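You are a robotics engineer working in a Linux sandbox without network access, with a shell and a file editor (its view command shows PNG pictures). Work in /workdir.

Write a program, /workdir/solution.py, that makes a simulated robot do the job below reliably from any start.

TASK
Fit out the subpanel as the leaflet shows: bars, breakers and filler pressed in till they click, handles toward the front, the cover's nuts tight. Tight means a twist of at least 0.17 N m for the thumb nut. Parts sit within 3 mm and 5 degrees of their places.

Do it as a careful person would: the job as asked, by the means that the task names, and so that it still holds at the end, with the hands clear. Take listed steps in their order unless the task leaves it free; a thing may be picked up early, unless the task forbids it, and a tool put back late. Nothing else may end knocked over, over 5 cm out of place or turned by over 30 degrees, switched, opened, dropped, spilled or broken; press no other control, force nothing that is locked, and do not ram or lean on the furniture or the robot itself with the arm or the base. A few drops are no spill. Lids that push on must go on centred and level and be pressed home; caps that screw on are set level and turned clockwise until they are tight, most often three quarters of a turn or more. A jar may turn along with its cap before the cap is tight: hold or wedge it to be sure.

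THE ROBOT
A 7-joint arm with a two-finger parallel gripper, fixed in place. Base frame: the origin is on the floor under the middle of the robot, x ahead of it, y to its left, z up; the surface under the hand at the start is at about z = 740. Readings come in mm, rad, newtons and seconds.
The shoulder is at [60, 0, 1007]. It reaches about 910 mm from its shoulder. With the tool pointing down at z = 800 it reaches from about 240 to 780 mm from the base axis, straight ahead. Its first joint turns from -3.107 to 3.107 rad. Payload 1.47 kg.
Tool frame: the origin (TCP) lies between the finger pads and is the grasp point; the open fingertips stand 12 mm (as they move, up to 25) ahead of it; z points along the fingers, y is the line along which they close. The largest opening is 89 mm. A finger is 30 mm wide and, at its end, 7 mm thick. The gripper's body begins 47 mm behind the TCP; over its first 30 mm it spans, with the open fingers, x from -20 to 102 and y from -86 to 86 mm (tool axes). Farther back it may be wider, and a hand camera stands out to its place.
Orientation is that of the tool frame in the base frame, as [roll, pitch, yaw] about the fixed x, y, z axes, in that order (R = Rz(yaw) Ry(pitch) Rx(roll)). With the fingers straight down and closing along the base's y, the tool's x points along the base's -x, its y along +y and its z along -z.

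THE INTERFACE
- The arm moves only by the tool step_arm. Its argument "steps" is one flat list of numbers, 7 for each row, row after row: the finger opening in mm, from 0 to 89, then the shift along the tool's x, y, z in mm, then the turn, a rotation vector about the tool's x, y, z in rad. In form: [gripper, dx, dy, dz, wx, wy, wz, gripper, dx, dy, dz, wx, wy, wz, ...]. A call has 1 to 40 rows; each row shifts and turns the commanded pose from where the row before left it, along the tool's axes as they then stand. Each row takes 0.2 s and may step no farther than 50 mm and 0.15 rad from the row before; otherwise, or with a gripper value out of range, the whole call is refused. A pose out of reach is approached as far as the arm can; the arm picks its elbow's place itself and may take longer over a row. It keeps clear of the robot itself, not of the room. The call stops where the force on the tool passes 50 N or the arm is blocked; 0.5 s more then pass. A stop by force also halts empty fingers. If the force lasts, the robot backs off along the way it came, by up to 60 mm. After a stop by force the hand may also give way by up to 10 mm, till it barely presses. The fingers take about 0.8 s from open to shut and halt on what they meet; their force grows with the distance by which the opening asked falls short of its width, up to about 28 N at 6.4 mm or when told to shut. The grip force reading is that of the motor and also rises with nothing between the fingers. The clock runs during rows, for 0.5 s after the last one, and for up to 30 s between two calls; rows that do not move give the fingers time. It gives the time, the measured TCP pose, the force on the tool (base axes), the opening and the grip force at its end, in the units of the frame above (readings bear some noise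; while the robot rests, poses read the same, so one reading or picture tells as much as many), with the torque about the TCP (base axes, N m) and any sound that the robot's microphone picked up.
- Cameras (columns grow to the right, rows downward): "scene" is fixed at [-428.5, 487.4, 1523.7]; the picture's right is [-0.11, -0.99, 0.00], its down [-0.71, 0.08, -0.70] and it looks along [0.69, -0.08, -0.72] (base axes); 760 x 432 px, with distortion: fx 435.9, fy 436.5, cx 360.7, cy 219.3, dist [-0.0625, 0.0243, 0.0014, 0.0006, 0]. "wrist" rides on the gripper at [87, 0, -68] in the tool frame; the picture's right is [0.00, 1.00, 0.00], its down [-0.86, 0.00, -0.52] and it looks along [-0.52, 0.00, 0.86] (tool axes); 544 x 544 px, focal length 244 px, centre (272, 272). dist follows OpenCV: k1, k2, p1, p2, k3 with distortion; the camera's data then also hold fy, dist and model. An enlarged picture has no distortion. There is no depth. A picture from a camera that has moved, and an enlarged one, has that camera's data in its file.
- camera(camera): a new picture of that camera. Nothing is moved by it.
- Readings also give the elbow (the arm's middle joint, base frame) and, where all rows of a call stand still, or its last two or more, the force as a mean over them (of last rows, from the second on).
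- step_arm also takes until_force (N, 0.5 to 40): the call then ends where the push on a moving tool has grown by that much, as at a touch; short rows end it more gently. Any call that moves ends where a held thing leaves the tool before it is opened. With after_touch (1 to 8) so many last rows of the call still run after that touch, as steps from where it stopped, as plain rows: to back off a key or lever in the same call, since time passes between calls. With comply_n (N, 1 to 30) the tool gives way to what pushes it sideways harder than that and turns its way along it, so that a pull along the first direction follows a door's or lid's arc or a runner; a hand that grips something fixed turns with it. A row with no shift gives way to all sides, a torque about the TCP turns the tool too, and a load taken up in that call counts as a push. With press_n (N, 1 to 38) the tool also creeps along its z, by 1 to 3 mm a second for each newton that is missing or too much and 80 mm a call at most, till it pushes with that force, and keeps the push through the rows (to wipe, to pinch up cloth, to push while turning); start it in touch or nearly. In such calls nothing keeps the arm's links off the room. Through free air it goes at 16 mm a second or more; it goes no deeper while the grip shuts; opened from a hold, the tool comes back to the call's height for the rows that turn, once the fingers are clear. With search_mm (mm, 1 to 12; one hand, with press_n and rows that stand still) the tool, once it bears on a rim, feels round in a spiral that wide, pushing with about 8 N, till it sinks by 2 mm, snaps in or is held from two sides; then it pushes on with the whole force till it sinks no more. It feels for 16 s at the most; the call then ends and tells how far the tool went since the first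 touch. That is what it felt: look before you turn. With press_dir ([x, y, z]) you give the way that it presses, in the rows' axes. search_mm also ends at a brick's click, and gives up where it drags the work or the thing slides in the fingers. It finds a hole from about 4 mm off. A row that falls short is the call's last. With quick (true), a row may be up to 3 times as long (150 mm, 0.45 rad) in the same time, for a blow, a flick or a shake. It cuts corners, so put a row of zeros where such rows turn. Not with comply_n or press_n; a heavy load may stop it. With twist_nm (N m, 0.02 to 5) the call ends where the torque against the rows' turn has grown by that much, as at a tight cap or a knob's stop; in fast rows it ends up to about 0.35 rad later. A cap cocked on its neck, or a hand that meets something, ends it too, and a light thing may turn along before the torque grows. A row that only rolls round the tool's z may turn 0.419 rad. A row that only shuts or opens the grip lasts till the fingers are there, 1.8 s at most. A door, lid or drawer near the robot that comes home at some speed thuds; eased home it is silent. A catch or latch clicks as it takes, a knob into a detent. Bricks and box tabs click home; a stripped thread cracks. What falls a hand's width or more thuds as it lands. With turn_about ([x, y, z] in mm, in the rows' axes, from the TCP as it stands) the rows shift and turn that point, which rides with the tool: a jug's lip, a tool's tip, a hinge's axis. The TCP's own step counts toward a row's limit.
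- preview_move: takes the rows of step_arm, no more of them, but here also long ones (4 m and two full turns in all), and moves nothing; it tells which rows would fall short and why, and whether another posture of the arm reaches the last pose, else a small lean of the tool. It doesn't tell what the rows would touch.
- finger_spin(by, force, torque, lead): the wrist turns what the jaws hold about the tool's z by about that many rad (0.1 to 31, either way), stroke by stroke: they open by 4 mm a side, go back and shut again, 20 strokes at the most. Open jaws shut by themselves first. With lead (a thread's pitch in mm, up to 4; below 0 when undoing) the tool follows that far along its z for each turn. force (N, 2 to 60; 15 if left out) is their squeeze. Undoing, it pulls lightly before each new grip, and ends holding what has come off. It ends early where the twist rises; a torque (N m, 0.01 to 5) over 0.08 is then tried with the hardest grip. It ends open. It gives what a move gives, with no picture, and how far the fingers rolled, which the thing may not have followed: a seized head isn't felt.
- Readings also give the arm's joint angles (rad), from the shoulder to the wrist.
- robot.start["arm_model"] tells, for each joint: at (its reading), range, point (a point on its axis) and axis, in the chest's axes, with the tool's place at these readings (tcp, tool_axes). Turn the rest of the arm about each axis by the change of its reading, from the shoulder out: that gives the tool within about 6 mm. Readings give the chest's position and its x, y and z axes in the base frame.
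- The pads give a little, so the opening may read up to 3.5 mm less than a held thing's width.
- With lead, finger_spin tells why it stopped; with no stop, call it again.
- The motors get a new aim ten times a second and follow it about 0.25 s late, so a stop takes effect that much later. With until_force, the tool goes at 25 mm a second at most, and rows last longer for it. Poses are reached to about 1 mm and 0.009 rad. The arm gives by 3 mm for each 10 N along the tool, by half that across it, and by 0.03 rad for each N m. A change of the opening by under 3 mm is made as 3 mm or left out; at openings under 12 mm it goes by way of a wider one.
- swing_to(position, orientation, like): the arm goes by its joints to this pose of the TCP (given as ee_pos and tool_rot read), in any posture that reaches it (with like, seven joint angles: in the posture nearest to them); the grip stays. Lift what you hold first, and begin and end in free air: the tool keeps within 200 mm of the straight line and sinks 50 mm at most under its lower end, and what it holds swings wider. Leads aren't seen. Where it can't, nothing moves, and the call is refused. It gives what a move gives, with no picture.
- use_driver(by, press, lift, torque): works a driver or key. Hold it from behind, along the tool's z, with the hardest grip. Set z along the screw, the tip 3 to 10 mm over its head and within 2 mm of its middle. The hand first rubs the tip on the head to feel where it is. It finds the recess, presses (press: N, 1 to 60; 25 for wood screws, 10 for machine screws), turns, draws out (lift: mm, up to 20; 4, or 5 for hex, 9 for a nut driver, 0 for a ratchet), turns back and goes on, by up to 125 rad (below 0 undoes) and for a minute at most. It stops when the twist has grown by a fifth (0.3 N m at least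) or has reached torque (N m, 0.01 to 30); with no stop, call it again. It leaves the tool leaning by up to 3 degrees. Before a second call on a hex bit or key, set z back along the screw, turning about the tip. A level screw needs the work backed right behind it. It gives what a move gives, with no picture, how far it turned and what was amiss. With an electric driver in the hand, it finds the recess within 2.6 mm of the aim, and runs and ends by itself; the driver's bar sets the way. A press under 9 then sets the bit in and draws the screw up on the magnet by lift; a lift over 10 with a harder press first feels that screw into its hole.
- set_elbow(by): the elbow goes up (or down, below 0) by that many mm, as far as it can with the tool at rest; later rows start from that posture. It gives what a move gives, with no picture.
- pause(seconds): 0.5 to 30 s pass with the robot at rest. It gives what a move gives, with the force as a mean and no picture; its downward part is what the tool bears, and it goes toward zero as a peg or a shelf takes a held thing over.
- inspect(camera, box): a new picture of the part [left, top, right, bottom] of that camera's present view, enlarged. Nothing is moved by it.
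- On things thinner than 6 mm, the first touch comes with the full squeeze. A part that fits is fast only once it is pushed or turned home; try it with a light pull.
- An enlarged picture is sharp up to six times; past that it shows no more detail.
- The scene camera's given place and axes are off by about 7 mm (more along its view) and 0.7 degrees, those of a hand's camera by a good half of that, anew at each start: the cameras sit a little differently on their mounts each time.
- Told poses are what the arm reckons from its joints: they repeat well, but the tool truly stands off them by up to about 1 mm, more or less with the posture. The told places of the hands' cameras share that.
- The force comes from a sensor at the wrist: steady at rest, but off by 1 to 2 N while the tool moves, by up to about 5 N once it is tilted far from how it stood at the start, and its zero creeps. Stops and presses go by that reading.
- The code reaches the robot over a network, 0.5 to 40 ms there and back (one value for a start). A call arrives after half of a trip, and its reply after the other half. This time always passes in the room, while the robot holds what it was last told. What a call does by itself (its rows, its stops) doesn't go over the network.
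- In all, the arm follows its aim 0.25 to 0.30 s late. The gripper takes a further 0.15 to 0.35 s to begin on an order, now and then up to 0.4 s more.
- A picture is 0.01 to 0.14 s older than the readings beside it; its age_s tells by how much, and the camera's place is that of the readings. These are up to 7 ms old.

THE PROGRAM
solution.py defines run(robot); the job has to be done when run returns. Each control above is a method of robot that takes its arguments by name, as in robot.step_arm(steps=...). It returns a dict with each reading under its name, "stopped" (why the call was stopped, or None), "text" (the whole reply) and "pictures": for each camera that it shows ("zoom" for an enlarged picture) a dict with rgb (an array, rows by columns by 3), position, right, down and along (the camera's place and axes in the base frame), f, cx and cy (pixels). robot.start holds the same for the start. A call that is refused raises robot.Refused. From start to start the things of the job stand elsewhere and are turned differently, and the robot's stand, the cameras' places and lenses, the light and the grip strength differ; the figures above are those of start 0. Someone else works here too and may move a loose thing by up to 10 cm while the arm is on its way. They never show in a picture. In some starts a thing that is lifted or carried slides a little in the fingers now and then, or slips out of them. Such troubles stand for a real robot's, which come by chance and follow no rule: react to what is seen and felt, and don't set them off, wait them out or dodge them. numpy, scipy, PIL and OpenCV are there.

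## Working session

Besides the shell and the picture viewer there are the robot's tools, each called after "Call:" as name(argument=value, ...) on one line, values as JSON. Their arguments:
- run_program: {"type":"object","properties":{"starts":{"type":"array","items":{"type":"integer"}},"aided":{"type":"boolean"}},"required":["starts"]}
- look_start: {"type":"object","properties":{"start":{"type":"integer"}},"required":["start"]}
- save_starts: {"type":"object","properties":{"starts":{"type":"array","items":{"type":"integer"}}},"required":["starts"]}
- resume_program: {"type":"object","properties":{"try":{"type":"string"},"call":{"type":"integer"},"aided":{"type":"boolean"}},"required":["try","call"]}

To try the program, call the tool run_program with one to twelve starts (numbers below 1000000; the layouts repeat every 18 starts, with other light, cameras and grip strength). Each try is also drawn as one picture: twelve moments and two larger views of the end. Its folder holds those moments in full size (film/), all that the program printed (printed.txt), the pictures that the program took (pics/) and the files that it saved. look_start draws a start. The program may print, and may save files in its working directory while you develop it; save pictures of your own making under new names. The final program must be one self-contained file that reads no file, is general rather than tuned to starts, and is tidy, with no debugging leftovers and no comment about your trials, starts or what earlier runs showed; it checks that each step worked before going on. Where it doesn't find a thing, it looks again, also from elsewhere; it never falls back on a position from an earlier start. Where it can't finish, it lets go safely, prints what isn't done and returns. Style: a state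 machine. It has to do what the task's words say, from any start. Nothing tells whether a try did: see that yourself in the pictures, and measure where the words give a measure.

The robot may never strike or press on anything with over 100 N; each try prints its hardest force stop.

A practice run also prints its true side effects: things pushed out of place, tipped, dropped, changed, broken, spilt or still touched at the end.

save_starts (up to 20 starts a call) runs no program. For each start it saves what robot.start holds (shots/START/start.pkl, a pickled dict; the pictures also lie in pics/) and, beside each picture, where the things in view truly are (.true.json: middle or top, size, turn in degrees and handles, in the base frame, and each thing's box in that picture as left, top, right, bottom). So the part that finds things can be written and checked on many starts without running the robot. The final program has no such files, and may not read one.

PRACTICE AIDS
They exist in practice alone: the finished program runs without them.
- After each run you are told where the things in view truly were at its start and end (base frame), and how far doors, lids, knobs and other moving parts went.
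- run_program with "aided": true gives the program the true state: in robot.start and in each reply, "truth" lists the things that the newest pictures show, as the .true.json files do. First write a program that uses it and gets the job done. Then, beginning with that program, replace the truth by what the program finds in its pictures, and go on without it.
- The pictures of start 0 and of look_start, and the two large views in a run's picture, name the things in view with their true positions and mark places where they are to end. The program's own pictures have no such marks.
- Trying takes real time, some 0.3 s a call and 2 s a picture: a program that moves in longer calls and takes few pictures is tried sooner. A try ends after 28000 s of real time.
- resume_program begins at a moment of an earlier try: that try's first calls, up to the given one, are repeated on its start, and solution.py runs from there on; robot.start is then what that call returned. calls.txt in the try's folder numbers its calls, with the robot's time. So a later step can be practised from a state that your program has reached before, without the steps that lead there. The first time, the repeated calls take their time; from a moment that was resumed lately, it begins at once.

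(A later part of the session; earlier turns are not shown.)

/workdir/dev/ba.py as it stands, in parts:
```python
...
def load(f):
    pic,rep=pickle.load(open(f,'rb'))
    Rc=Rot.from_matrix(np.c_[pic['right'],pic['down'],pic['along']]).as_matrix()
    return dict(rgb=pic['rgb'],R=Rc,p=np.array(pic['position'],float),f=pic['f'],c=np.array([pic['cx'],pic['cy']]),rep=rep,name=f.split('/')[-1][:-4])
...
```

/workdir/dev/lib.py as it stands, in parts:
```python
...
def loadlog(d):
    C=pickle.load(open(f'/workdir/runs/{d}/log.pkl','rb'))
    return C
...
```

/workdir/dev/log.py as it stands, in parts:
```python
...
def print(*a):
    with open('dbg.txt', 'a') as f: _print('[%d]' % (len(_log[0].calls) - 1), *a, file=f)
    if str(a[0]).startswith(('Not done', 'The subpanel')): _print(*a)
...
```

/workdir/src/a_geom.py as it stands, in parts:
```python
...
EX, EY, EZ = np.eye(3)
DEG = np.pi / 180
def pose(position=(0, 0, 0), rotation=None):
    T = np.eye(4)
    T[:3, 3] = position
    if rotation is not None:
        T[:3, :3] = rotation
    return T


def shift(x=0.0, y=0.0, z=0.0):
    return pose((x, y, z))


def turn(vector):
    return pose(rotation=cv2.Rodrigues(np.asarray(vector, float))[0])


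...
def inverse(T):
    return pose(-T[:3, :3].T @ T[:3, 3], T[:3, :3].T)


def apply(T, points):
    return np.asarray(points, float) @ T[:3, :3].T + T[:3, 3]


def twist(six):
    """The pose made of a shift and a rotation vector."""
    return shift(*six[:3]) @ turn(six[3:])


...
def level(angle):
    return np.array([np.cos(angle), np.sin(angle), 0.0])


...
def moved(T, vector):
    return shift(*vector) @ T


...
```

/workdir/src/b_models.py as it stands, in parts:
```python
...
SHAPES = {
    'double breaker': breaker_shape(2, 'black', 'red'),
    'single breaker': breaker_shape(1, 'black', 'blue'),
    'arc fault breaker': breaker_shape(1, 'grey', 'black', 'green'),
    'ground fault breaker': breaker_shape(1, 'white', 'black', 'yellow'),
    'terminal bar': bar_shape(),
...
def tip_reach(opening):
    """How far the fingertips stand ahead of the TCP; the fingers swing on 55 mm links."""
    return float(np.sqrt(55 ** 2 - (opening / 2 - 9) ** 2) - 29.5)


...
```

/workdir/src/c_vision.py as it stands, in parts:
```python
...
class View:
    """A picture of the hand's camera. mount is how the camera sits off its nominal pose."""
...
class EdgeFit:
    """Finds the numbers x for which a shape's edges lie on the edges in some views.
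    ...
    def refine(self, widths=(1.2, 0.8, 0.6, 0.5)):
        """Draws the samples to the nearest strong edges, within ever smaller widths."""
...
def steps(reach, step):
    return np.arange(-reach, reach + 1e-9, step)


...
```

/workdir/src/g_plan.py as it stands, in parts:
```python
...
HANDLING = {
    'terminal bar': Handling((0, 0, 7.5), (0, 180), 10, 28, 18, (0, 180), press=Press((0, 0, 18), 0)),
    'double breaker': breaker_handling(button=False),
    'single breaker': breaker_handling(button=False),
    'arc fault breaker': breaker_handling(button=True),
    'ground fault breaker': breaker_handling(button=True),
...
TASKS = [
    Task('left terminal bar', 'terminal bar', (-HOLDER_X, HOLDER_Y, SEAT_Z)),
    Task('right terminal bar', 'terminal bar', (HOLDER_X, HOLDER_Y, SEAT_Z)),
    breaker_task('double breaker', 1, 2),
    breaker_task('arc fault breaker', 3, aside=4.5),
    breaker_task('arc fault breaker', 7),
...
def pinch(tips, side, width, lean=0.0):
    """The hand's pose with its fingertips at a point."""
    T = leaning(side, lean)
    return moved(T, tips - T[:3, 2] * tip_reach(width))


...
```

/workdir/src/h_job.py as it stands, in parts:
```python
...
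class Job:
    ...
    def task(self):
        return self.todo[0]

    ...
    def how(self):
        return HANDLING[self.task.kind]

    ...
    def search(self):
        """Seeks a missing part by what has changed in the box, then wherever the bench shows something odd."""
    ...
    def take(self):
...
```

View /tmp/m.png

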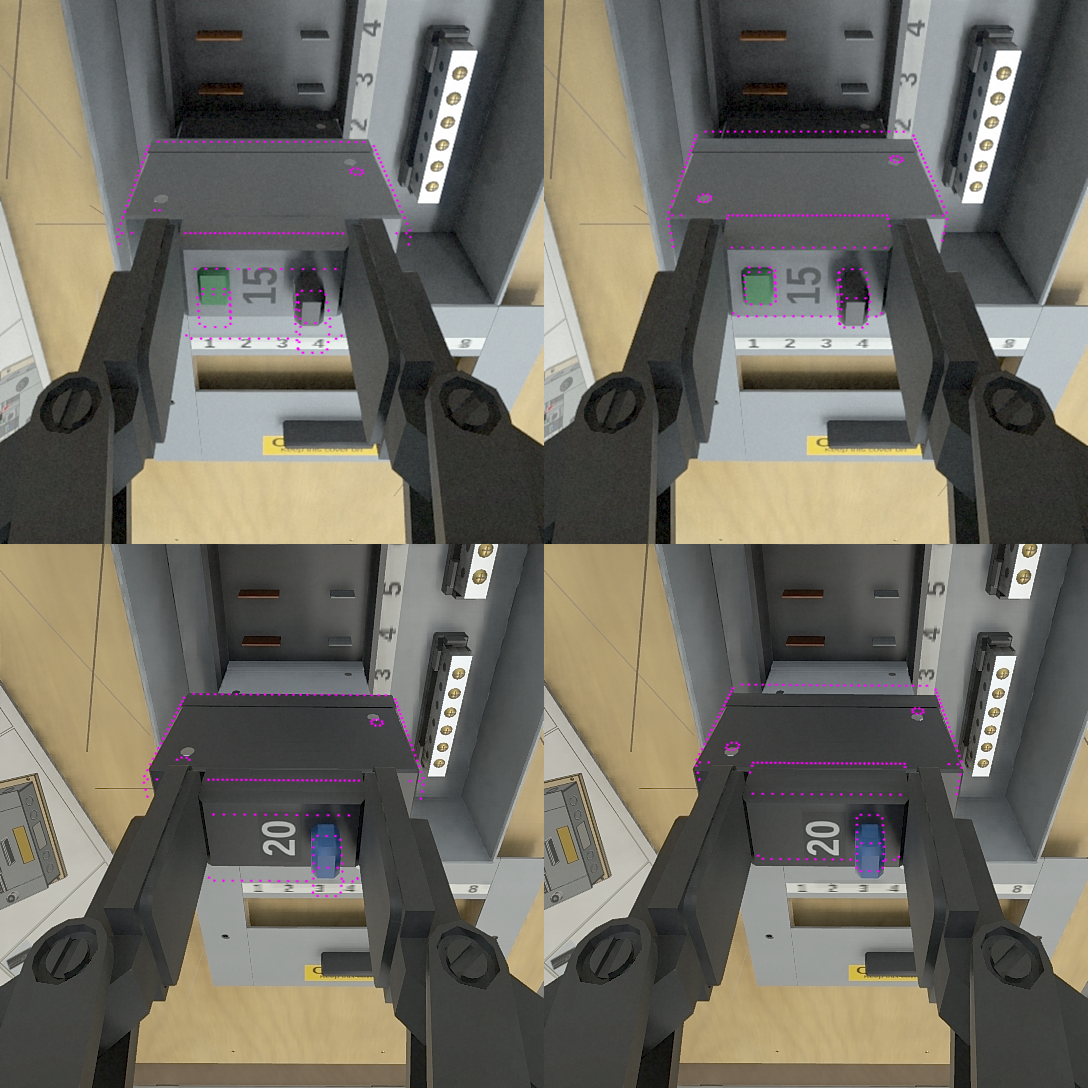

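```bash
cd /workdir; cat > dev/heldset.py <<'E'
exec(open('/workdir/dev/lib.py').read())
import re
out=[]
for d in sorted(sum([glob.glob(f'/workdir/runs/{p}*') for p in sys.argv[1:]],[])):
    run=os.path.basename(d); C=loadlog(run); ref=pickle.load(open(sorted(glob.glob(d+'/ref*.pkl'))[0],'rb'))
    done=0; L=open(d+'/dbg.txt').read().splitlines()
    for j,l in enumerate(L):
        if 'Done:' in l: done+=1
        if '] plan ' in l: plan=l
        if '  take ' in l: take=l
        m=re.match(r'\[(\d+)\]   slide (\S+)',l)
        if not m: continue
        n=int(m.group(1)); task=TASKS[done]; how=HANDLING[task.kind]
        last=C[n-1][2]; tool=pose(last['ee_pos'],Rotation.from_euler('xyz',last['tool_rot']).as_matrix())
        lean=int(re.search(r'lean \[(-?\d+)',plan).group(1))*DEG
        opts=[]
        for side in how.sides:
            hold=pinch(how.tips+EX*task.aside+EZ*15*np.sin(abs(lean)),level(side*DEG),how.width,lean)
            opts.append((max((tool@inverse(hold))[:3,0]@(ref[0]@turn(EZ*y*DEG))[:3,0] for y in how.yaws[:1]),hold))
        hold=max(opts,key=lambda o:o[0])[1]
        nums=[float(x) for x in re.findall(r'-?\d+\.?\d*',take.split('take')[1])[:6]]
        held=twist(np.r_[nums[0],0,nums[2],0,nums[4]/1e3,0])@inverse(hold)
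        # where the tool stood when the part was home
        end=None; note=''
        for l2 in L[j+1:]:
            k=int(re.match(r'\[(\d+)',l2).group(1))
            if 'Setback' in l2: note='setback'; break
            if re.search(r'  (bears|again|search) ',l2): end=k
            if re.search(r'  (press|stroke|cover|push)',l2): break
        truth=None
        if end:
            r=C[end][2]; T=pose(r['ee_pos'],Rotation.from_euler('xyz',r['tool_rot']).as_matrix())
            off=(T@held)[:3,3]-apply(ref[0],task.seat); truth=np.array([off@tool[:3,0],off[2]])
        out.append(dict(run=run,n=n,kind=task.kind,held=held,tool=tool,gap=last['finger_gap'],mount=ref[1],pic=list(C[n][2]['pictures'].values())[0],old=float(m.group(2)),truth=truth,note=note,hemmed=task.hemmed_in))
    del C
pickle.dump(out,open('/tmp/held.pkl','wb')); print(len(out))
E
python dev/heldset.py 028 029
cat > /tmp/ev.py <<'E'
exec(open('/workdir/dev/lib.py').read())
S=pickle.load(open('/tmp/held.pkl','rb'))
def view(c): return View(dict(c['pic'],rgb=cv2.imdecode(c['pic']['rgb'],cv2.IMREAD_COLOR)),c['tool'],c['gap'],c['mount'])
def fit3(shape,held,view):
    to_camera, down = inverse(view.camera) @ view.tool, -view.tool[2, :3]
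    tips=EZ*(tip_reach(view.opening)-5)
    def place(x): return shift(*(down*x[0]+EX*x[1]+tips))@turn(EY*x[2])@moved(held,-tips)
    fits=[]
    for s in (0,3,6,9):
        f=EdgeFit(shape,[view],lambda x,_:to_camera@place(x+(s,0,0)),(2.5,1.0,0.03),margin=2.0)
        f.search([steps(0.8,0.2),steps(1.5,0.5),steps(2,0.5)],7).refine()
        fits.append((f.support,f.x+(s,0,0)))
    return fits
if __name__=='__main__':
  for c in S:
    F=fit3(SHAPES[c['kind']],c['held'],view(c)); b=max(F,key=lambda f:f[0])
    c['F']=F
    if b[1][0]>2.2 or c['old']>2.2 or c['old']<-1.5 or (c['truth'] is not None and c['truth'][1]>HANDLING[c['kind']].bears+1.5 and not c['hemmed']):
        print(c['run'][2:],c['n'],c['kind'][:8],'old',c['old'],'truth',None if c['truth'] is None else c['truth'].round(1),c['note'],'best',round(b[0],2),(b[1]*(1,1,57)).round(1),'at0',round(F[0][0],2),(F[0][1]*(1,1,57)).round(1))
  for k in SHAPES:
    X=np.array([max(c['F'],key=lambda f:f[0])[1]*(1,1,57) for c in S if c['kind']==k]); X=X[X[:,0]<2.2]
    print(k,len(X),X.mean(0).round(1),X.std(0).round(1))
E
python /tmp/ev.py
```

```text
180
8_start21 524 ground f old -0.3 truth [0.3 3.7]  best 0.66 [ 1.1  0.1 -1.6] at0 0.64 [ 0.3 -0.8 -0.1]
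8_start21 906 filler p old 1.2 truth [0.2 3.1]  best 0.64 [ 3.2 -0.6  0. ] at0 0.59 [ 1.2 -1.5 -0.3]
8_start22 174 terminal old 1.9 truth [0.4 2.5]  best 0.86 [ 2.6 -0.9 -0.7] at0 0.85 [ 2.3 -0.7 -0.5]
8_start24 273 double b old 6.6 truth [0.6 5.9]  best 0.62 [ 6.6 -1.3 -0.6] at0 0.61 [ 6.6 -1.3 -0.5]
8_start24 459 single b old 6.0 truth [ 0.7 12.1]  best 0.68 [ 6.1 -1.3 -0.1] at0 0.68 [ 6.1 -1.3 -0.1]
8_start30 145 terminal old 4.2 truth [0.1 6.4]  best 0.85 [ 4.5 -1.2 -0.1] at0 0.85 [ 4.2 -1.   0. ]
8_start30 245 terminal old 1.7 truth [0.6 2.2]  best 0.83 [ 2.3 -0.8 -0.7] at0 0.83 [ 2.1 -0.5 -0.5]
8_start30 602 single b old 3.9 truth [-1.7  3.5]  best 0.66 [ 4.1 -0.   0.4] at0 0.66 [ 4.1 -0.   0.4]
8_start30 766 panel co old 6.9 truth [0.4 4.2]  best 0.46 [6.8 0.  0.1] at0 0.3 [ 4.2  0.9 -2.5]
8_start30 1079 filler p old -0.1 truth [0.1 1.2]  best 0.59 [ 2.4 -0.7  0.4] at0 0.58 [ 1.2 -1.7  1. ]
8_start31 548 arc faul old 0.2 truth [0.1 5.5]  best 0.74 [ 0.4  0.4 -1.7] at0 0.74 [ 0.4  0.4 -1.7]
8_start32 315 arc faul old 4.1 truth [-0.   3.5]  best 0.7 [ 3.5  0.2 -1.7] at0 0.7 [ 3.5  0.2 -1.7]
8_start32 499 single b old 2.0 truth [-0.3  1.4]  best 0.74 [ 2.2 -0.1 -0.9] at0 0.74 [ 2.1 -0.3 -0.5]
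8_start32 966 filler p old 2.3 truth [-0.1  0.8]  best 0.6 [ 1.9  0.2 -1.1] at0 0.6 [ 1.9  0.2 -1.1]
9_start31 622 single b old 4.8 truth [1.4 4.1]  best 0.73 [ 4.1 -0.8 -1.9] at0 0.73 [ 4.1 -0.8 -1.9]
9_start34 256 double b old 7.6 truth [-0.7  7.1]  best 0.62 [ 7.6  0.2 -0.3] at0 0.6 [ 6.9  0.4 -1. ]
9_start34 648 thumb nu old -1.6 truth [-0.   4.4]  best 0.77 [-2.1  1.4  0.1] at0 0.77 [-2.1  1.4  0.1]
9_start34 848 filler p old -0.3 truth [0.5 1. ]  best 0.6 [ 2.9 -0.9  0.9] at0 0.54 [ 0.1 -1.4 -0.2]
9_start35 96 terminal old 1.6 truth [0.2 1.6]  best 0.8 [ 2.4 -1.3 -0.9] at0 0.8 [ 2.2 -1.1 -0.8]
9_start35 420 single b old 2.7 truth [-0.9  1.1]  best 0.68 [ 2.2  0.1 -1.1] at0 0.68 [ 2.1  0.2 -1.1]
9_start38 466 arc faul old -3.4 truth [1.7 7.3] setback best 0.73 [ 8.4 -0.9 -3.3] at0 0.5 [ 4.2 -3.1  2.1]
9_start38 563 arc faul old 8.4 truth None setback best 0.67 [ 8.3  0.3 -0.7] at0 0.55 [-2.9 -1.9  2.3]
9_start38 1330 filler p old 2.7 truth [0.4 2.1]  best 0.6 [ 4.4 -0.5  0.1] at0 0.57 [ 2.9 -1.3  0.8]
9_start39 124 terminal old 3.1 truth [0.4 2.6]  best 0.84 [ 3.4 -0.7 -0.5] at0 0.84 [ 3.3 -0.5 -0.4]
9_start39 342 arc faul old 5.2 truth [0.4 4.9]  best 0.7 [ 5.3 -1.3 -0.7] at0 0.7 [ 5.3 -1.3 -0.7]
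9_start39 445 single b old 1.9 truth [-0.8  0.9]  best 0.69 [ 2.4 -0.4 -0.9] at0 0.68 [ 2.3 -0.6 -0.7]
9_start39 612 single b old 5.0 truth [ 0.2 11.1]  best 0.65 [ 5.5 -0.8  1.3] at0 0.62 [ 2.2  1.2 -4. ]
9_start39 673 panel co old 5.0 truth [-0.8  2.3]  best 0.52 [4.9 0.5 0.1] at0 0.52 [4.9 0.5 0.1]
9_start39 825 thumb nu old 0.2 truth [-0.3  8.9]  best 0.77 [0.2 1.  0. ] at0 0.77 [0.  1.1 0.1]
9_start39 927 filler p old 0.8 truth [-1.1  0.6]  best 0.61 [ 2.6 -0.1  0.9] at0 0.61 [ 1.  -1.3 -0.1]
double breaker 14 [ 1.3 -0.8 -0.1] [0.5 0.9 0.4]
single breaker 22 [ 1.2 -0.6 -0.7] [0.6 0.8 0.5]
arc fault breaker 29 [ 0.6 -0.1 -1. ] [0.7 0.6 0.5]
ground fault breaker 14 [ 0.4  0.3 -1.3] [0.6 0.4 0.5]
terminal bar 27 [ 1.5 -0.8 -0.7] [0.4 0.3 0.2]
thumb nut 28 [-0.9  1.2  0.7] [0.4 0.2 0.6]
filler plate 9 [ 0.9 -0.5 -0.7] [0.9 1.  0.9]
panel cover 12 [1.2 0.5 0.1] [0.4 0.3 0.2]
```

```bash
cd /workdir; ls; wc -l src/*.py; cat build.sh; ls runs | tail -20
```

```text
__pycache__
build.sh
dev
pics
runs
shots
solution.py
src
start0
   253 src/a_geom.py
   139 src/b_models.py
   307 src/c_vision.py
   239 src/d_arm.py
   265 src/e_scene.py
   146 src/f_seek.py
   472 src/g_plan.py
   540 src/h_job.py
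  2361 total
#!/bin/bash
# build.sh [extra files]: concatenates the modules into solution.py
cd /workdir; cat src/[a-y]_*.py "$@" > solution.py; python -m py_compile solution.py && wc -l solution.py
024_start29
025_start27
026_start27
027_start27
028_start21
028_start22
028_start24
028_start26
028_start30
028_start31
028_start32
028_start33
029_start24
029_start31
029_start34
029_start35
029_start36
029_start37
029_start38
029_start39
```

```bash
cd /workdir; cat src/h_job.py
```

```text
# ---------------------------------------------------------------- the job

SURVEY_POINTS = ((-330, 0), (-130, -160), (120, -160), (330, -160), (500, -110),
                 (480, 80), (330, 30), (190, 70), (-100, 90))
MOST_SETBACKS, MOST_MOVES, MOST_STROKES = 12, 24, 16
STROKE = 4.4        # by which the wrist turns a nut in one grip
SNUG_NM, TIGHT_NM = 0.1, 0.27


class Job:
    """The state machine. Each state does one step, checks it, and returns the next state."""

    def __init__(self, robot):
        self.arm = Arm(robot)
        self.room = Room(self.arm.kinematics)
        self.random = np.random.default_rng(0)
        self.todo = list(TASKS)
        self.panel = self.planner = self.bench = self.thing = self.move = None
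        self.held = None                            # the pose of the thing in the fingers, in the tool's frame
        self.box_stands, self.box_before = [], []   # where the box is watched from, and how it last looked
        self.clipped = []                           # the fitted parts that have clicked home
        self.left_loose = 0                         # how many of them came loose and would not click again
        self.trouble_spot = self.arm.tool[:3, 3]
        self.setbacks = self.moves = self.second_tries = 0

    def run(self):
        state = self.find_box
        while state:
            try:
                state = state()
            except Setback as setback:
                print(f'Setback in {state.__name__}: {setback}')
                self.setbacks += 1
                state = self.recover if self.setbacks <= MOST_SETBACKS else self.give_up

    @property
    def task(self):
        return self.todo[0]

    @property
    def how(self):
        return HANDLING[self.task.kind]

    # ---- moving and looking

    def burden(self):
        """The opening, the load and the solids that a swing has to allow for."""
        if self.arm.width is None:
            return self.arm.opening, None, self.room.solids()
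        return self.arm.opening, (self.move.thing.shape, self.held), self.room.solids(self.move.thing)

    def travel(self, T, joints=None):
        """Swings through free air to T."""
        arm, kinematics = self.arm, self.arm.kinematics
        joints = kinematics.solve(T) if joints is None else joints
        if joints is None:
            raise NoWay('a pose is out of reach')
        for via in self.room.route(arm.joints, joints, *self.burden()):
            arm.swing(kinematics.chain(via)[0], via)
        arm.swing(T, joints)

    def rise(self, height=LIFT):
        self.arm.settle(above(self.arm.tool, height), within=5)

    def view(self, target, distance, sight=-EZ, points=None):
        """A list with a picture of the target; an empty one if the camera can't get there."""
        for T, joints in itertools.islice(self.room.viewpoints(target, distance, sight), 0, 15, 3):
            try:
                self.travel(T, joints)
            except NoWay:
                continue
            return [self.arm.look(points)]
        return []

    def box_frame(self):
        return apply(self.panel, block(both(150), both(104), (15, RIM_Z)).corners)

    def box_views(self):
        """Pictures of the box from four sides; from the same places each time."""
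        self.arm.jaws(OPEN)
        views = []
        for T, joints in self.box_stands:
            self.travel(T, joints)
            views.append(self.arm.look(self.box_frame()))
        return views

    def examine(self, kinds, centre, solids):
        """Looks at a place on the bench from four sides, and seeks one of some kinds there."""
        size = max(SHAPES[kind].radius for kind in kinds)
        frame = centre + rectangle(both(size + 60), both(size + 60), 0)
        views = [view for i in range(4) for view in self.view(
            centre, 200 + size, unit(0.5 * self.panel[:3, :3] @ level(i * np.pi / 2) - EZ), frame)]
        clues = [Clue(view, [] if 'panel cover' in kinds else solids) for view in views]
        return seek(kinds, clues, centre, 20 + size / 2, self.room.floor, solids, self.random)

    def missing(self):
        """The kinds of which fewer are known than are still needed."""
        return list(Counter(task.kind for task in self.todo) - Counter(thing.kind for thing in self.room.loose))

    def in_box(self, thing):
        return (np.abs(apply(inverse(self.panel), thing.middle)[:2]) < BOX.high[:2]).all()

    def off_seat(self, thing):
        """The thing's pose as seen from its seat, in the nearest of the turns that make no difference."""
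        poses = [inverse(self.panel @ flat(*self.task.seat, yaw * DEG)) @ thing.pose for yaw in self.how.yaws]
        return max(poses, key=lambda T: T[0, 0])

    # ---- states: getting to know the bench

    def find_box(self):
        arm = self.arm
        arm.jaws(OPEN)
        foot = arm.kinematics.shoulder * (1, 1, 0) + EZ * BENCH_Z
        ahead = heading(arm.tool[:3, 3] - foot) / 2
        for swivel in (0, 0.7, -0.7, 1.4, -1.4):
            for view in self.view(foot + level(ahead + swivel + 0.1 * self.setbacks) * 480, 510):
                rough, score = spot_box(view)
                if score > 0.6:
                    self.panel = rough
                    return self.calibrate
        raise Setback('the box is not in sight')

    def calibrate(self):
        """Measures the box, and with it how the camera sits on the hand."""
        arm, room = self.arm, self.room
        room.fixed, room.boards = [(BOX, self.panel)], [(board_shape(1100), self.panel @ shift(-550, 135))]
        views = self.view(self.panel[:3, 3], 340, points=self.box_frame())
        rough = fit_resting(BOX, self.panel, views, reach=14, lift=10)[0]
        for target, distance, side, lean in (
                ((0, 0, 30), 300, 0, 0), ((0, 0, 30), 320, -45, 0), ((0, 0, 0), 260, 0, -CAMERA_PITCH),
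                ((170, -30, 0), 350, 90, -CAMERA_PITCH), ((-170, -30, 0), 350, 90, -CAMERA_PITCH),
                ((0, 0, 0), 260, 180, -CAMERA_PITCH), ((0, 0, 30), 300, 180, 0), ((0, 0, 30), 320, -135, 0)):
            T = aiming(apply(rough, target), distance, rough[:3, :3] @ level(side * DEG), lean)
            joints = room.posture(T, OPEN, room.solids())
            if joints is not None:
                self.travel(T, joints)
                views.append(arm.look(self.box_frame()))
        panel, mount, misfit = calibrate(rough, views)
        print('calibrated', xyt(panel), mount[:3, 3], misfit, len(views))  #dbg
        if misfit > 1.5:
            raise Setback('the views of the box do not agree')
        self.panel, arm.mount = panel, mount
        room.fixed, room.floor = [(BOX, panel)], panel[2, 3]
        self.box_stands = [stand for i in range(4) for stand in itertools.islice(room.viewpoints(
            apply(panel, EZ * 40), 300, unit(0.45 * panel[:3, :3] @ level(i * np.pi / 2) - EZ)), 1)]
        self.box_before = self.box_views()
        self.planner = Planner(room, panel, self.random)
        _dump('ref', (panel, mount))  #dbg
        return self.survey

    def survey(self):
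        """Finds the parts that are still to be fitted. A repeated survey looks from other places."""
        room = self.room
        self.arm.jaws(OPEN)
        aside = level(2.4 * self.setbacks) * 35 * bool(self.setbacks)
        views = [view for x, y in SURVEY_POINTS
                 for view in self.view(apply(self.panel, aside + (x, y, 0)), 400 - 30 * (self.setbacks % 3))]
        self.bench = BenchMap(self.panel, views)
        room.boards = self.bench.boards()
        room.loose = find_things(self.bench, [task.kind for task in self.todo], room.fixed + room.boards)
        room.stand = room.stand or [(STAND, moved(thing.pose, -EZ * COVER_STAND))
                                    for thing in room.loose if thing.kind == 'panel cover']
        print('survey', len(views), len(room.boards), len(room.loose), 'of', len(self.todo), self.missing())  #dbg
        return self.search

    def search(self):
        """Seeks a missing part by what has changed in the box, then wherever the bench shows something odd."""
        room, kinds = self.room, self.missing()
        self.planner.clearings = self.bench.clearings(room.solids())
        if not kinds:
            return self.choose
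        loose = [thing.solid for thing in room.loose]
        clues = [Clue(view, loose, before) for view, before in zip(self.box_views(), self.box_before)]
        score, thing = seek(kinds, clues, self.panel[:3, 3], 180, room.floor, room.fixed + loose, self.random)
        places = sorted(self.bench.oddities(room.solids()), key=lambda p: np.linalg.norm(p - self.trouble_spot))
        if score < SURE: print('  oddities', [apply(inverse(self.panel), p)[:2].round() for p in places])  #dbg
        for place in [*places[:2], self.trouble_spot, *places[2:4]]:
            if score < SURE:
                found = self.examine(kinds, np.r_[place[:2], room.floor + 20], room.solids())
                score, thing = max((score, thing), found, key=lambda option: option[0])
        if score < LIKELY:
            return self.choose
        room.loose.append(thing)
        return self.search

    def choose(self):
        """Picks the thing to go on with; one that has fallen into the box comes first."""
        if self.loose_clips() > 0:
            return self.reseat
        if not self.todo:
            return self.finish
        things = [thing for thing in self.room.loose if thing.kind == self.task.kind or self.in_box(thing)]
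        if not things:
            raise Setback(f'no {self.task.kind} is in sight')
        self.thing = min(things, key=lambda thing: (
            not self.in_box(thing), not thing.upright, np.linalg.norm(thing.middle - self.arm.kinematics.shoulder)))
        return self.study

    def study(self):
        """Makes sure of what the chosen thing is, how it lies and what stands round it."""
        thing, room = self.thing, self.room
        self.arm.jaws(OPEN)
        if self.in_box(thing):
            return self.plan
        others = room.solids(thing)
        across = level(heading(thing.pose[:3, 1 if abs(thing.pose[2, 2]) > 0.7 else 2]))
        distance = 200 + thing.shape.radius
        views = [view for s in both(1) for view in self.view(thing.middle, distance, unit(0.6 * s * across - EZ))]
        found, fit = identify(thing, family(thing.kind), views, others)
        print('study', found.kind, found.pose[2, :3], found.middle - thing.middle, round(fit.support, 2), [round(float(likeness(Thing(k, t.pose), views, others)), 2) for k in family(thing.kind) for t in twins(found)])  #dbg
        score, closer = self.examine([thing.kind], thing.middle, others) if fit.support < 0.42 else (0, None)
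        if score > SURE:
            found = closer
        elif not confirmed(found, fit, views, others):
            raise Setback(f'the {thing.kind} is not where it was')
        thing.kind, thing.pose = found.kind, found.pose
        for other in room.loose:
            if other is not thing and np.linalg.norm(other.middle - thing.middle) < 180:
                if has_gone(other, views, room.solids(other)):
                    raise Setback(f'the {other.kind} is not where it was')
        return self.plan if thing.kind == self.task.kind else self.choose

    def plan(self):
        thing, task = self.thing, self.task
        self.moves += 1
        if self.moves > MOST_MOVES:
            raise Setback(f'the {thing.kind} has been moved too often')
        seat = self.panel @ shift(*task.seat)
        x, y, z = apply(inverse(seat), thing.middle) - thing.shape.middle
        if thing.kind == task.kind == 'thumb nut' and np.hypot(x, y) < 4:   # on its stud, it can only be upright
            thing.pose = seat @ shift(z=max(z - 1, 0))
        off = self.off_seat(thing)
        seated = (thing.kind == task.kind and np.hypot(*off[:2, 3]) < 2.5 and off[2, 3] < self.how.bears + 3.5
                  and off[2, 2] > np.cos(2.5 / thing.shape.radius) and off[0, 0] > 0.95)
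        self.move = None
        if seated and self.second_tries < 3:
            self.second_tries += 1
            if self.how.press:
                self.move = Move(thing, np.eye(4), 0, 0, thing.pose @ inverse(off))
                return self.push
            self.move = self.planner.fitting(thing, task, self.room.solids(thing))
        if self.move:
            self.move.in_place = True
        else:
            self.move = self.planner.plan(thing, task)
        if not self.move:
            raise Setback(f'there is no way to take the {thing.kind}')
        m = self.move; print('plan', m.thing.kind, 'final' if m.rest is None else (apply(inverse(self.panel), m.rest[:3, 3]).round(), m.rest[2, :3]), 'from', apply(inverse(self.panel), m.thing.middle), 'lean', [round(np.degrees(np.arcsin(-(T @ m.hold)[2, 0]))) for T in (m.thing.pose, m.goal)], round(m.width), round(m.opening), m.in_place)  #dbg
        return self.approach

    # ---- states: moving a thing

    def approach(self):
        """Goes above the thing and takes a last look at it."""
        arm, move, thing = self.arm, self.move, self.move.thing
        others = self.room.solids(thing)
        self.travel(above(move.hand, LIFT), self.room.posture(move.hand, move.opening, [], LIFT))
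        views = [arm.look(surroundings(thing))]
        T, fit = fit_resting(*thing.solid, views, near(thing.middle, others, 130), 3.0)
        print('  hover', apply(T, thing.shape.middle) - thing.middle, round(fit.support, 2), round(fit.seen), arm.joints)  #dbg
        if any(move.skew):
            return self.take
        if confirmed(Thing(thing.kind, T), fit, views, others):
            thing.pose = moved(thing.pose, apply(T - thing.pose, thing.shape.middle)) if 'nut' in thing.kind else T
        elif thing.rests_at(self.room.floor):
            raise Setback(f'the {thing.kind} is not where it was')
        return self.take

    def take(self):
        arm, move, thing = self.arm, self.move, self.move.thing
        hand = move.hand
        self.planner.failures.append(hand)
        arm.jaws(move.opening)
        arm.settle(above(hand, LIFT), within=1)
        if arm.sink(above(hand, 12), 8, 6):
            raise Setback(f'the hand met something on its way to the {thing.kind}')
        arm.settle(above(hand, 12), within=0.5)
        arm.sink(hand, 3, 6)
        if arm.off(hand) > 3:
            raise Setback(f'the hand met something at the {thing.kind}')
        arm.grasp(move.width)
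        self.planner.failures.pop()
        error = inverse(arm.tool) @ hand
        print('  take', error[:3, 3], rotation_vector(error) * 1e3, arm.opening, arm.force, arm.joints)  #dbg
        self.held = twist(np.r_[error[:3, 3] * (1, 0, 1), rotation_vector(error) * EY]) @ inverse(move.hold)
        return self.fasten if move.in_place else self.lift

    def lift(self):
        """Lifts the thing a little and, while it is still low, takes it away from the edge of the bench."""
        arm, move = self.arm, self.move
        start = arm.tool
        if arm.sink(moved(start, EZ * 22), 6, 15):
            self.planner.failures.append(start)
            arm.jaws(move.opening)
            raise Setback(f'the {move.thing.kind} did not come up')
        change = self.planner.inland_shift(arm.joints, move.thing.middle, *self.burden())
        if change is not None:
            print('  inland', change)  #dbg
            arm.settle(moved(arm.tool, change), within=5)
        return self.carry

    def carry(self):
        """Carries the thing above its goal, no higher than need be."""
        arm, move, kinematics = self.arm, self.move, self.arm.kinematics
        ends = arm.tool, move.goal @ inverse(self.held)
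        postures = arm.joints, kinematics.solve(move.goal @ move.hold, leeway=LEEWAY)
        ways = []
        for height in (28, 40, 55, 70, 84, 96, 106, 120):
            rises = [self.room.floor + height - lowest(move.thing.shape, T @ self.held) for T in ends]
            tops = [moved(T, EZ * rise) for T, rise in zip(ends, np.maximum(rises, (0, 25)))]
            stops = [kinematics.solve(T, near, LEEWAY) for T, near in zip(tops, postures)]
            if all(stop is not None for stop in stops):
                stops = kinematics.straight(*stops) or stops
                ways.append((tops, stops))
                if self.room.clear(stops, 10, *self.burden()):
                    break
        if not ways:
            raise NoWay(f'there is no way to carry the {move.thing.kind}')
        tops, stops = ways[-1]
        print('  carry', height, len(stops), np.round(stops[-1] - stops[0], 1))  #dbg
        arm.settle(tops[0], within=5)
        for joints in stops[1:-1]:
            self.travel(kinematics.chain(joints)[0], joints)
        self.travel(tops[1], stops[-1])
        return self.lower if move.rest is None else self.set_down

    def set_down(self):
        arm, move = self.arm, self.move
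        hand = move.goal @ inverse(self.held)
        if not arm.sink(moved(hand, EZ * 12), 8, 5):
            arm.sink(moved(hand, -EZ * 8), 1.5, 2.5)
        print('  set down', arm.tool[2, 3] - hand[2, 3], arm.force, arm.joints)  #dbg
        bore = abs(arm.tool[2, 3] - hand[2, 3]) < 12
        arm.jaws(move.opening)
        arm.stay(3)
        move.thing.pose = move.rest
        arm.line(above(arm.tool, 10), 4)
        self.rise(LIFT - 10)
        if not bore:
            raise Setback(f'the {move.thing.kind} met something as it was set down')
        return self.survey if self.in_box(move.thing) else self.study

    # ---- states: fitting a part

    def height(self):
        """How far the held part is above its seat."""
        return (self.arm.tool @ self.held - self.move.goal)[2, 3]

    def lower(self):
        """Lowers the part in line with its seat till it bears. It gives way to a neighbour that it touches."""
        arm, task, goal, shape = self.arm, self.task, self.move.goal, self.thing.shape
        slide = fit_slide(shape, self.held, arm.look(surroundings(Thing(task.kind, arm.tool @ self.held))))
        print('  slide', round(slide, 1))  #dbg
        if slide > 2.2:
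            self.held = moved(self.held, -arm.tool[2, :3] * (slide - 0.7))
        hand, foot = goal @ inverse(self.held), self.held[:3, 3]
        arm.settle(moved(hand, EZ * self.height()), foot, 2)
        idle = arm.force
        for height in (64, 40, 18) if 'breaker' in task.kind else (18,):
            if height > self.height():
                continue
            if arm.sink(moved(hand, EZ * height), 8, 5):
                break
            f0 = arm.force - idle  #dbg
            if arm.ease(hand, foot, idle):
                hand = moved(hand, (apply(arm.tool, foot) - goal[:3, 3]) * (1, 1, 0))
            print('  line', (inverse(self.move.goal) @ arm.tool @ self.held)[:3, 3], self.panel[:3, :3].T @ f0, self.panel[:3, :3].T @ (arm.force - idle))  #dbg
        else:
            arm.sink(moved(hand, -EZ * 4), 2)
        print('  bears', (inverse(self.move.goal) @ arm.tool @ self.held)[:3, 3], arm.force, arm.clicks)  #dbg
        bears = NOSE_Z - self.how.tips[2] if task.hemmed_in else self.how.bears
        if self.height() > bears + 2.5:
            arm.sink(moved(arm.tool, -EZ * (self.height() + 4)), 2, 7)
            print('  again', (inverse(self.move.goal) @ arm.tool @ self.held)[:3, 3], arm.force)  #dbg
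        if self.height() > bears + 2.5:
            arm.press(10, 2, search_mm=4)
            print('  search', (inverse(self.move.goal) @ arm.tool @ self.held)[:3, 3], arm.force, arm.clicks, arm.pops, str(arm.stopped)[18:70])  #dbg
        if self.height() > bears + 2.5:
            raise Setback(f'the {task.name} does not go in')
        return self.push if task.hemmed_in else self.fasten

    def fasten(self):
        return {'panel cover': self.rest_cover, 'thumb nut': self.screw}.get(self.task.kind, self.click)

    def loose_clips(self):
        """How many fitted parts have been heard to come loose, and are yet to be pressed home again."""
        return len(self.clipped) + self.arm.pops - self.arm.clicks - self.left_loose

    def press_home(self, forces=PRESS_FORCES):
        """Presses ever harder till there is a click, and eases off. Tells whether it clicked."""
        arm, clicks = self.arm, self.arm.clicks
        for force in forces:
            arm.press(force)
            print('  press', force, arm.clicks, arm.pops, apply(inverse(self.panel), arm.tool[:3, 3]), arm.force, arm.opening)  #dbg
            if arm.clicks > clicks or self.loose_clips() < 0:
                break
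        arm.press(1.5, 5)
        return arm.clicks > clicks or self.loose_clips() < 0

    def press_top(self, thing):
        """Presses a part home with the fingertips, if they can get at it. Tells whether it clicked."""
        arm, press = self.arm, HANDLING[thing.kind].press
        hands = [thing.pose @ pinch(press.tips, s * level(press.side * DEG), press.opening) for s in both(1)]
        hands = [T for T in hands if self.room.posture(above(T, 15), press.opening, self.room.fixed, LIFT) is not None]
        if not hands:
            return False
        hand = max(hands, key=lambda T: T[:3, 0] @ arm.kinematics.outward(thing.middle))
        arm.jaws(press.opening)
        self.travel(above(hand, LIFT))
        if not arm.sink(above(hand, 16), 8, 5):
            arm.settle(above(hand, 16), within=0.5)
            arm.sink(above(hand, -4), 2)
        print('  push bears', arm.tool[2, 3] - hand[2, 3])  #dbg
        clicked = arm.tool[2, 3] - hand[2, 3] < 7 and self.press_home(press.forces)
        self.rise()
        return clicked

    def click(self):
        return self.let_go if self.press_home() else self.push

    def push(self):
        """Lets go of a part that sits in its place, and presses on its top."""
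        if self.arm.width:
            self.release()
        if not self.press_top(Thing(self.task.kind, self.move.goal)):
            raise Setback(f'the {self.task.name} did not click')
        return self.check

    def rest_cover(self):
        self.arm.press(3)
        print('  cover', self.height(), self.arm.force)  #dbg
        if self.height() > 3:
            raise Setback('the cover does not lie on the box')
        return self.let_go

    def screw(self):
        """Runs the nut down its stud, stroke by stroke, and once it is snug, turns it slowly till it is tight.
        Between strokes the fingers open only a little, and stay above the breakers."""
        arm, width, snug, idle = self.arm, self.how.width, False, 0.0
        tips = apply(self.panel, (*self.task.seat[:2], SEAT_Z + NOSE_Z + 1.3))
        for _ in range(MOST_STROKES):
            if snug:
                arm.roll(1.5, 0.04, THREAD_PITCH, twist_nm=max(TIGHT_NM - (arm.moment[2] - idle), 0.05))
            else:
                arm.roll(max(STROKE / 2 - arm.joints[6], 0.1), 0.15, THREAD_PITCH, twist_nm=SNUG_NM)
            print('  stroke', snug, apply(inverse(self.move.goal), arm.tool[:3, 3]), arm.force, arm.moment[2], arm.opening, arm.joints[6], arm.stopped and arm.stopped[:60])  #dbg
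            twisted = 'torque' in str(arm.stopped)
            if snug and twisted:
                return self.let_go
            snug = twisted
            arm.jaws(width + 7)
            arm.roll(-STROKE / 2 - arm.joints[6])
            arm.settle(pinch(tips, level(heading(arm.tool[:3, 0])), width), within=0.7)
            idle = arm.moment[2]
            arm.grasp(width)
        self.release()
        raise Setback(f'the {self.task.name} did not come tight')

    def release(self):
        self.arm.jaws(self.how.release)
        self.arm.line(above(self.arm.tool, 15), 5)
        self.rise(LIFT - 15)

    def let_go(self):
        self.release()
        return self.check

    def check(self):
        """Looks whether the part sits in its place, and ticks it off."""
        room, thing = self.room, self.thing
        thing.pose = self.move.goal
        views = self.box_views()
        T, fit = fit_resting(*thing.solid, views, room.solids(thing), 4.0, 3.0)
        miss = apply(T, thing.shape.middle) - thing.middle
        print('  check', miss, round(fit.support, 2), round(fit.seen))  #dbg
        if fit.support < 0.25 or np.hypot(*miss[:2]) > 3 or miss[2] > 3.5:
            raise Setback(f'the {self.task.name} does not sit in its place')
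        room.loose.remove(thing)
        room.fixed.append(thing.solid)
        self.clipped += [thing] * bool(self.how.press)
        self.box_before = views
        print(f'Done: {self.todo.pop(0).name}')
        self.setbacks = self.moves = self.second_tries = 0
        return self.choose

    def reseat(self):
        """A fitted part was heard to come loose: presses on them, those nearest the latest work first."""
        latest = self.thing.middle
        for thing in sorted(self.clipped, key=lambda part: np.linalg.norm(part.middle - latest) or np.inf):
            if self.loose_clips() > 0:
                print('  reseat', thing.kind, self.loose_clips())  #dbg
                self.press_top(thing)
        self.left_loose += max(self.loose_clips(), 0)
        return self.choose

    # ---- states: when things go wrong, and the end

    def back_off(self):
        """Takes the hand up out of the work. It lets go of a thing that is stuck, or that it holds badly."""
        arm = self.arm
        self.trouble_spot = arm.tool[:3, 3]
        arm.stay(2)
        if arm.width and arm.sink(moved(arm.tool, EZ * 20), 5, 15):
            arm.width = None
        if not arm.width and arm.grip == 0 and arm.opening > 2:
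            arm.jaws(arm.opening + 8)
        height = self.room.floor + 200 - arm.tool[2, 3]
        if not arm.width and height > 0:
            arm.sink(above(arm.tool, height), 8, 12)

    def recover(self):
        """Puts a held thing back where it was taken; with empty fingers, looks over the bench anew."""
        self.back_off()
        if self.arm.width:
            T = self.move.hand @ inverse(self.move.hold)
            self.move = replace(self.move, goal=T, rest=T)
            return self.carry
        return self.survey if self.planner else self.find_box

    def give_up(self):
        try:
            self.recover()
            if self.arm.width:
                self.carry()
                self.set_down()
        except Setback as setback:
            print(f'Setback in letting go: {setback}')
        return self.finish

    def finish(self):
        undone = [task.name for task in self.todo]
        if self.left_loose or self.loose_clips() > 0:
            undone.append('a part that came loose and has not clicked home again')
        print('Not done: ' + ', '.join(undone) if undone else 'The subpanel is fitted out.')


def run(robot):
    Job(robot).run()
```

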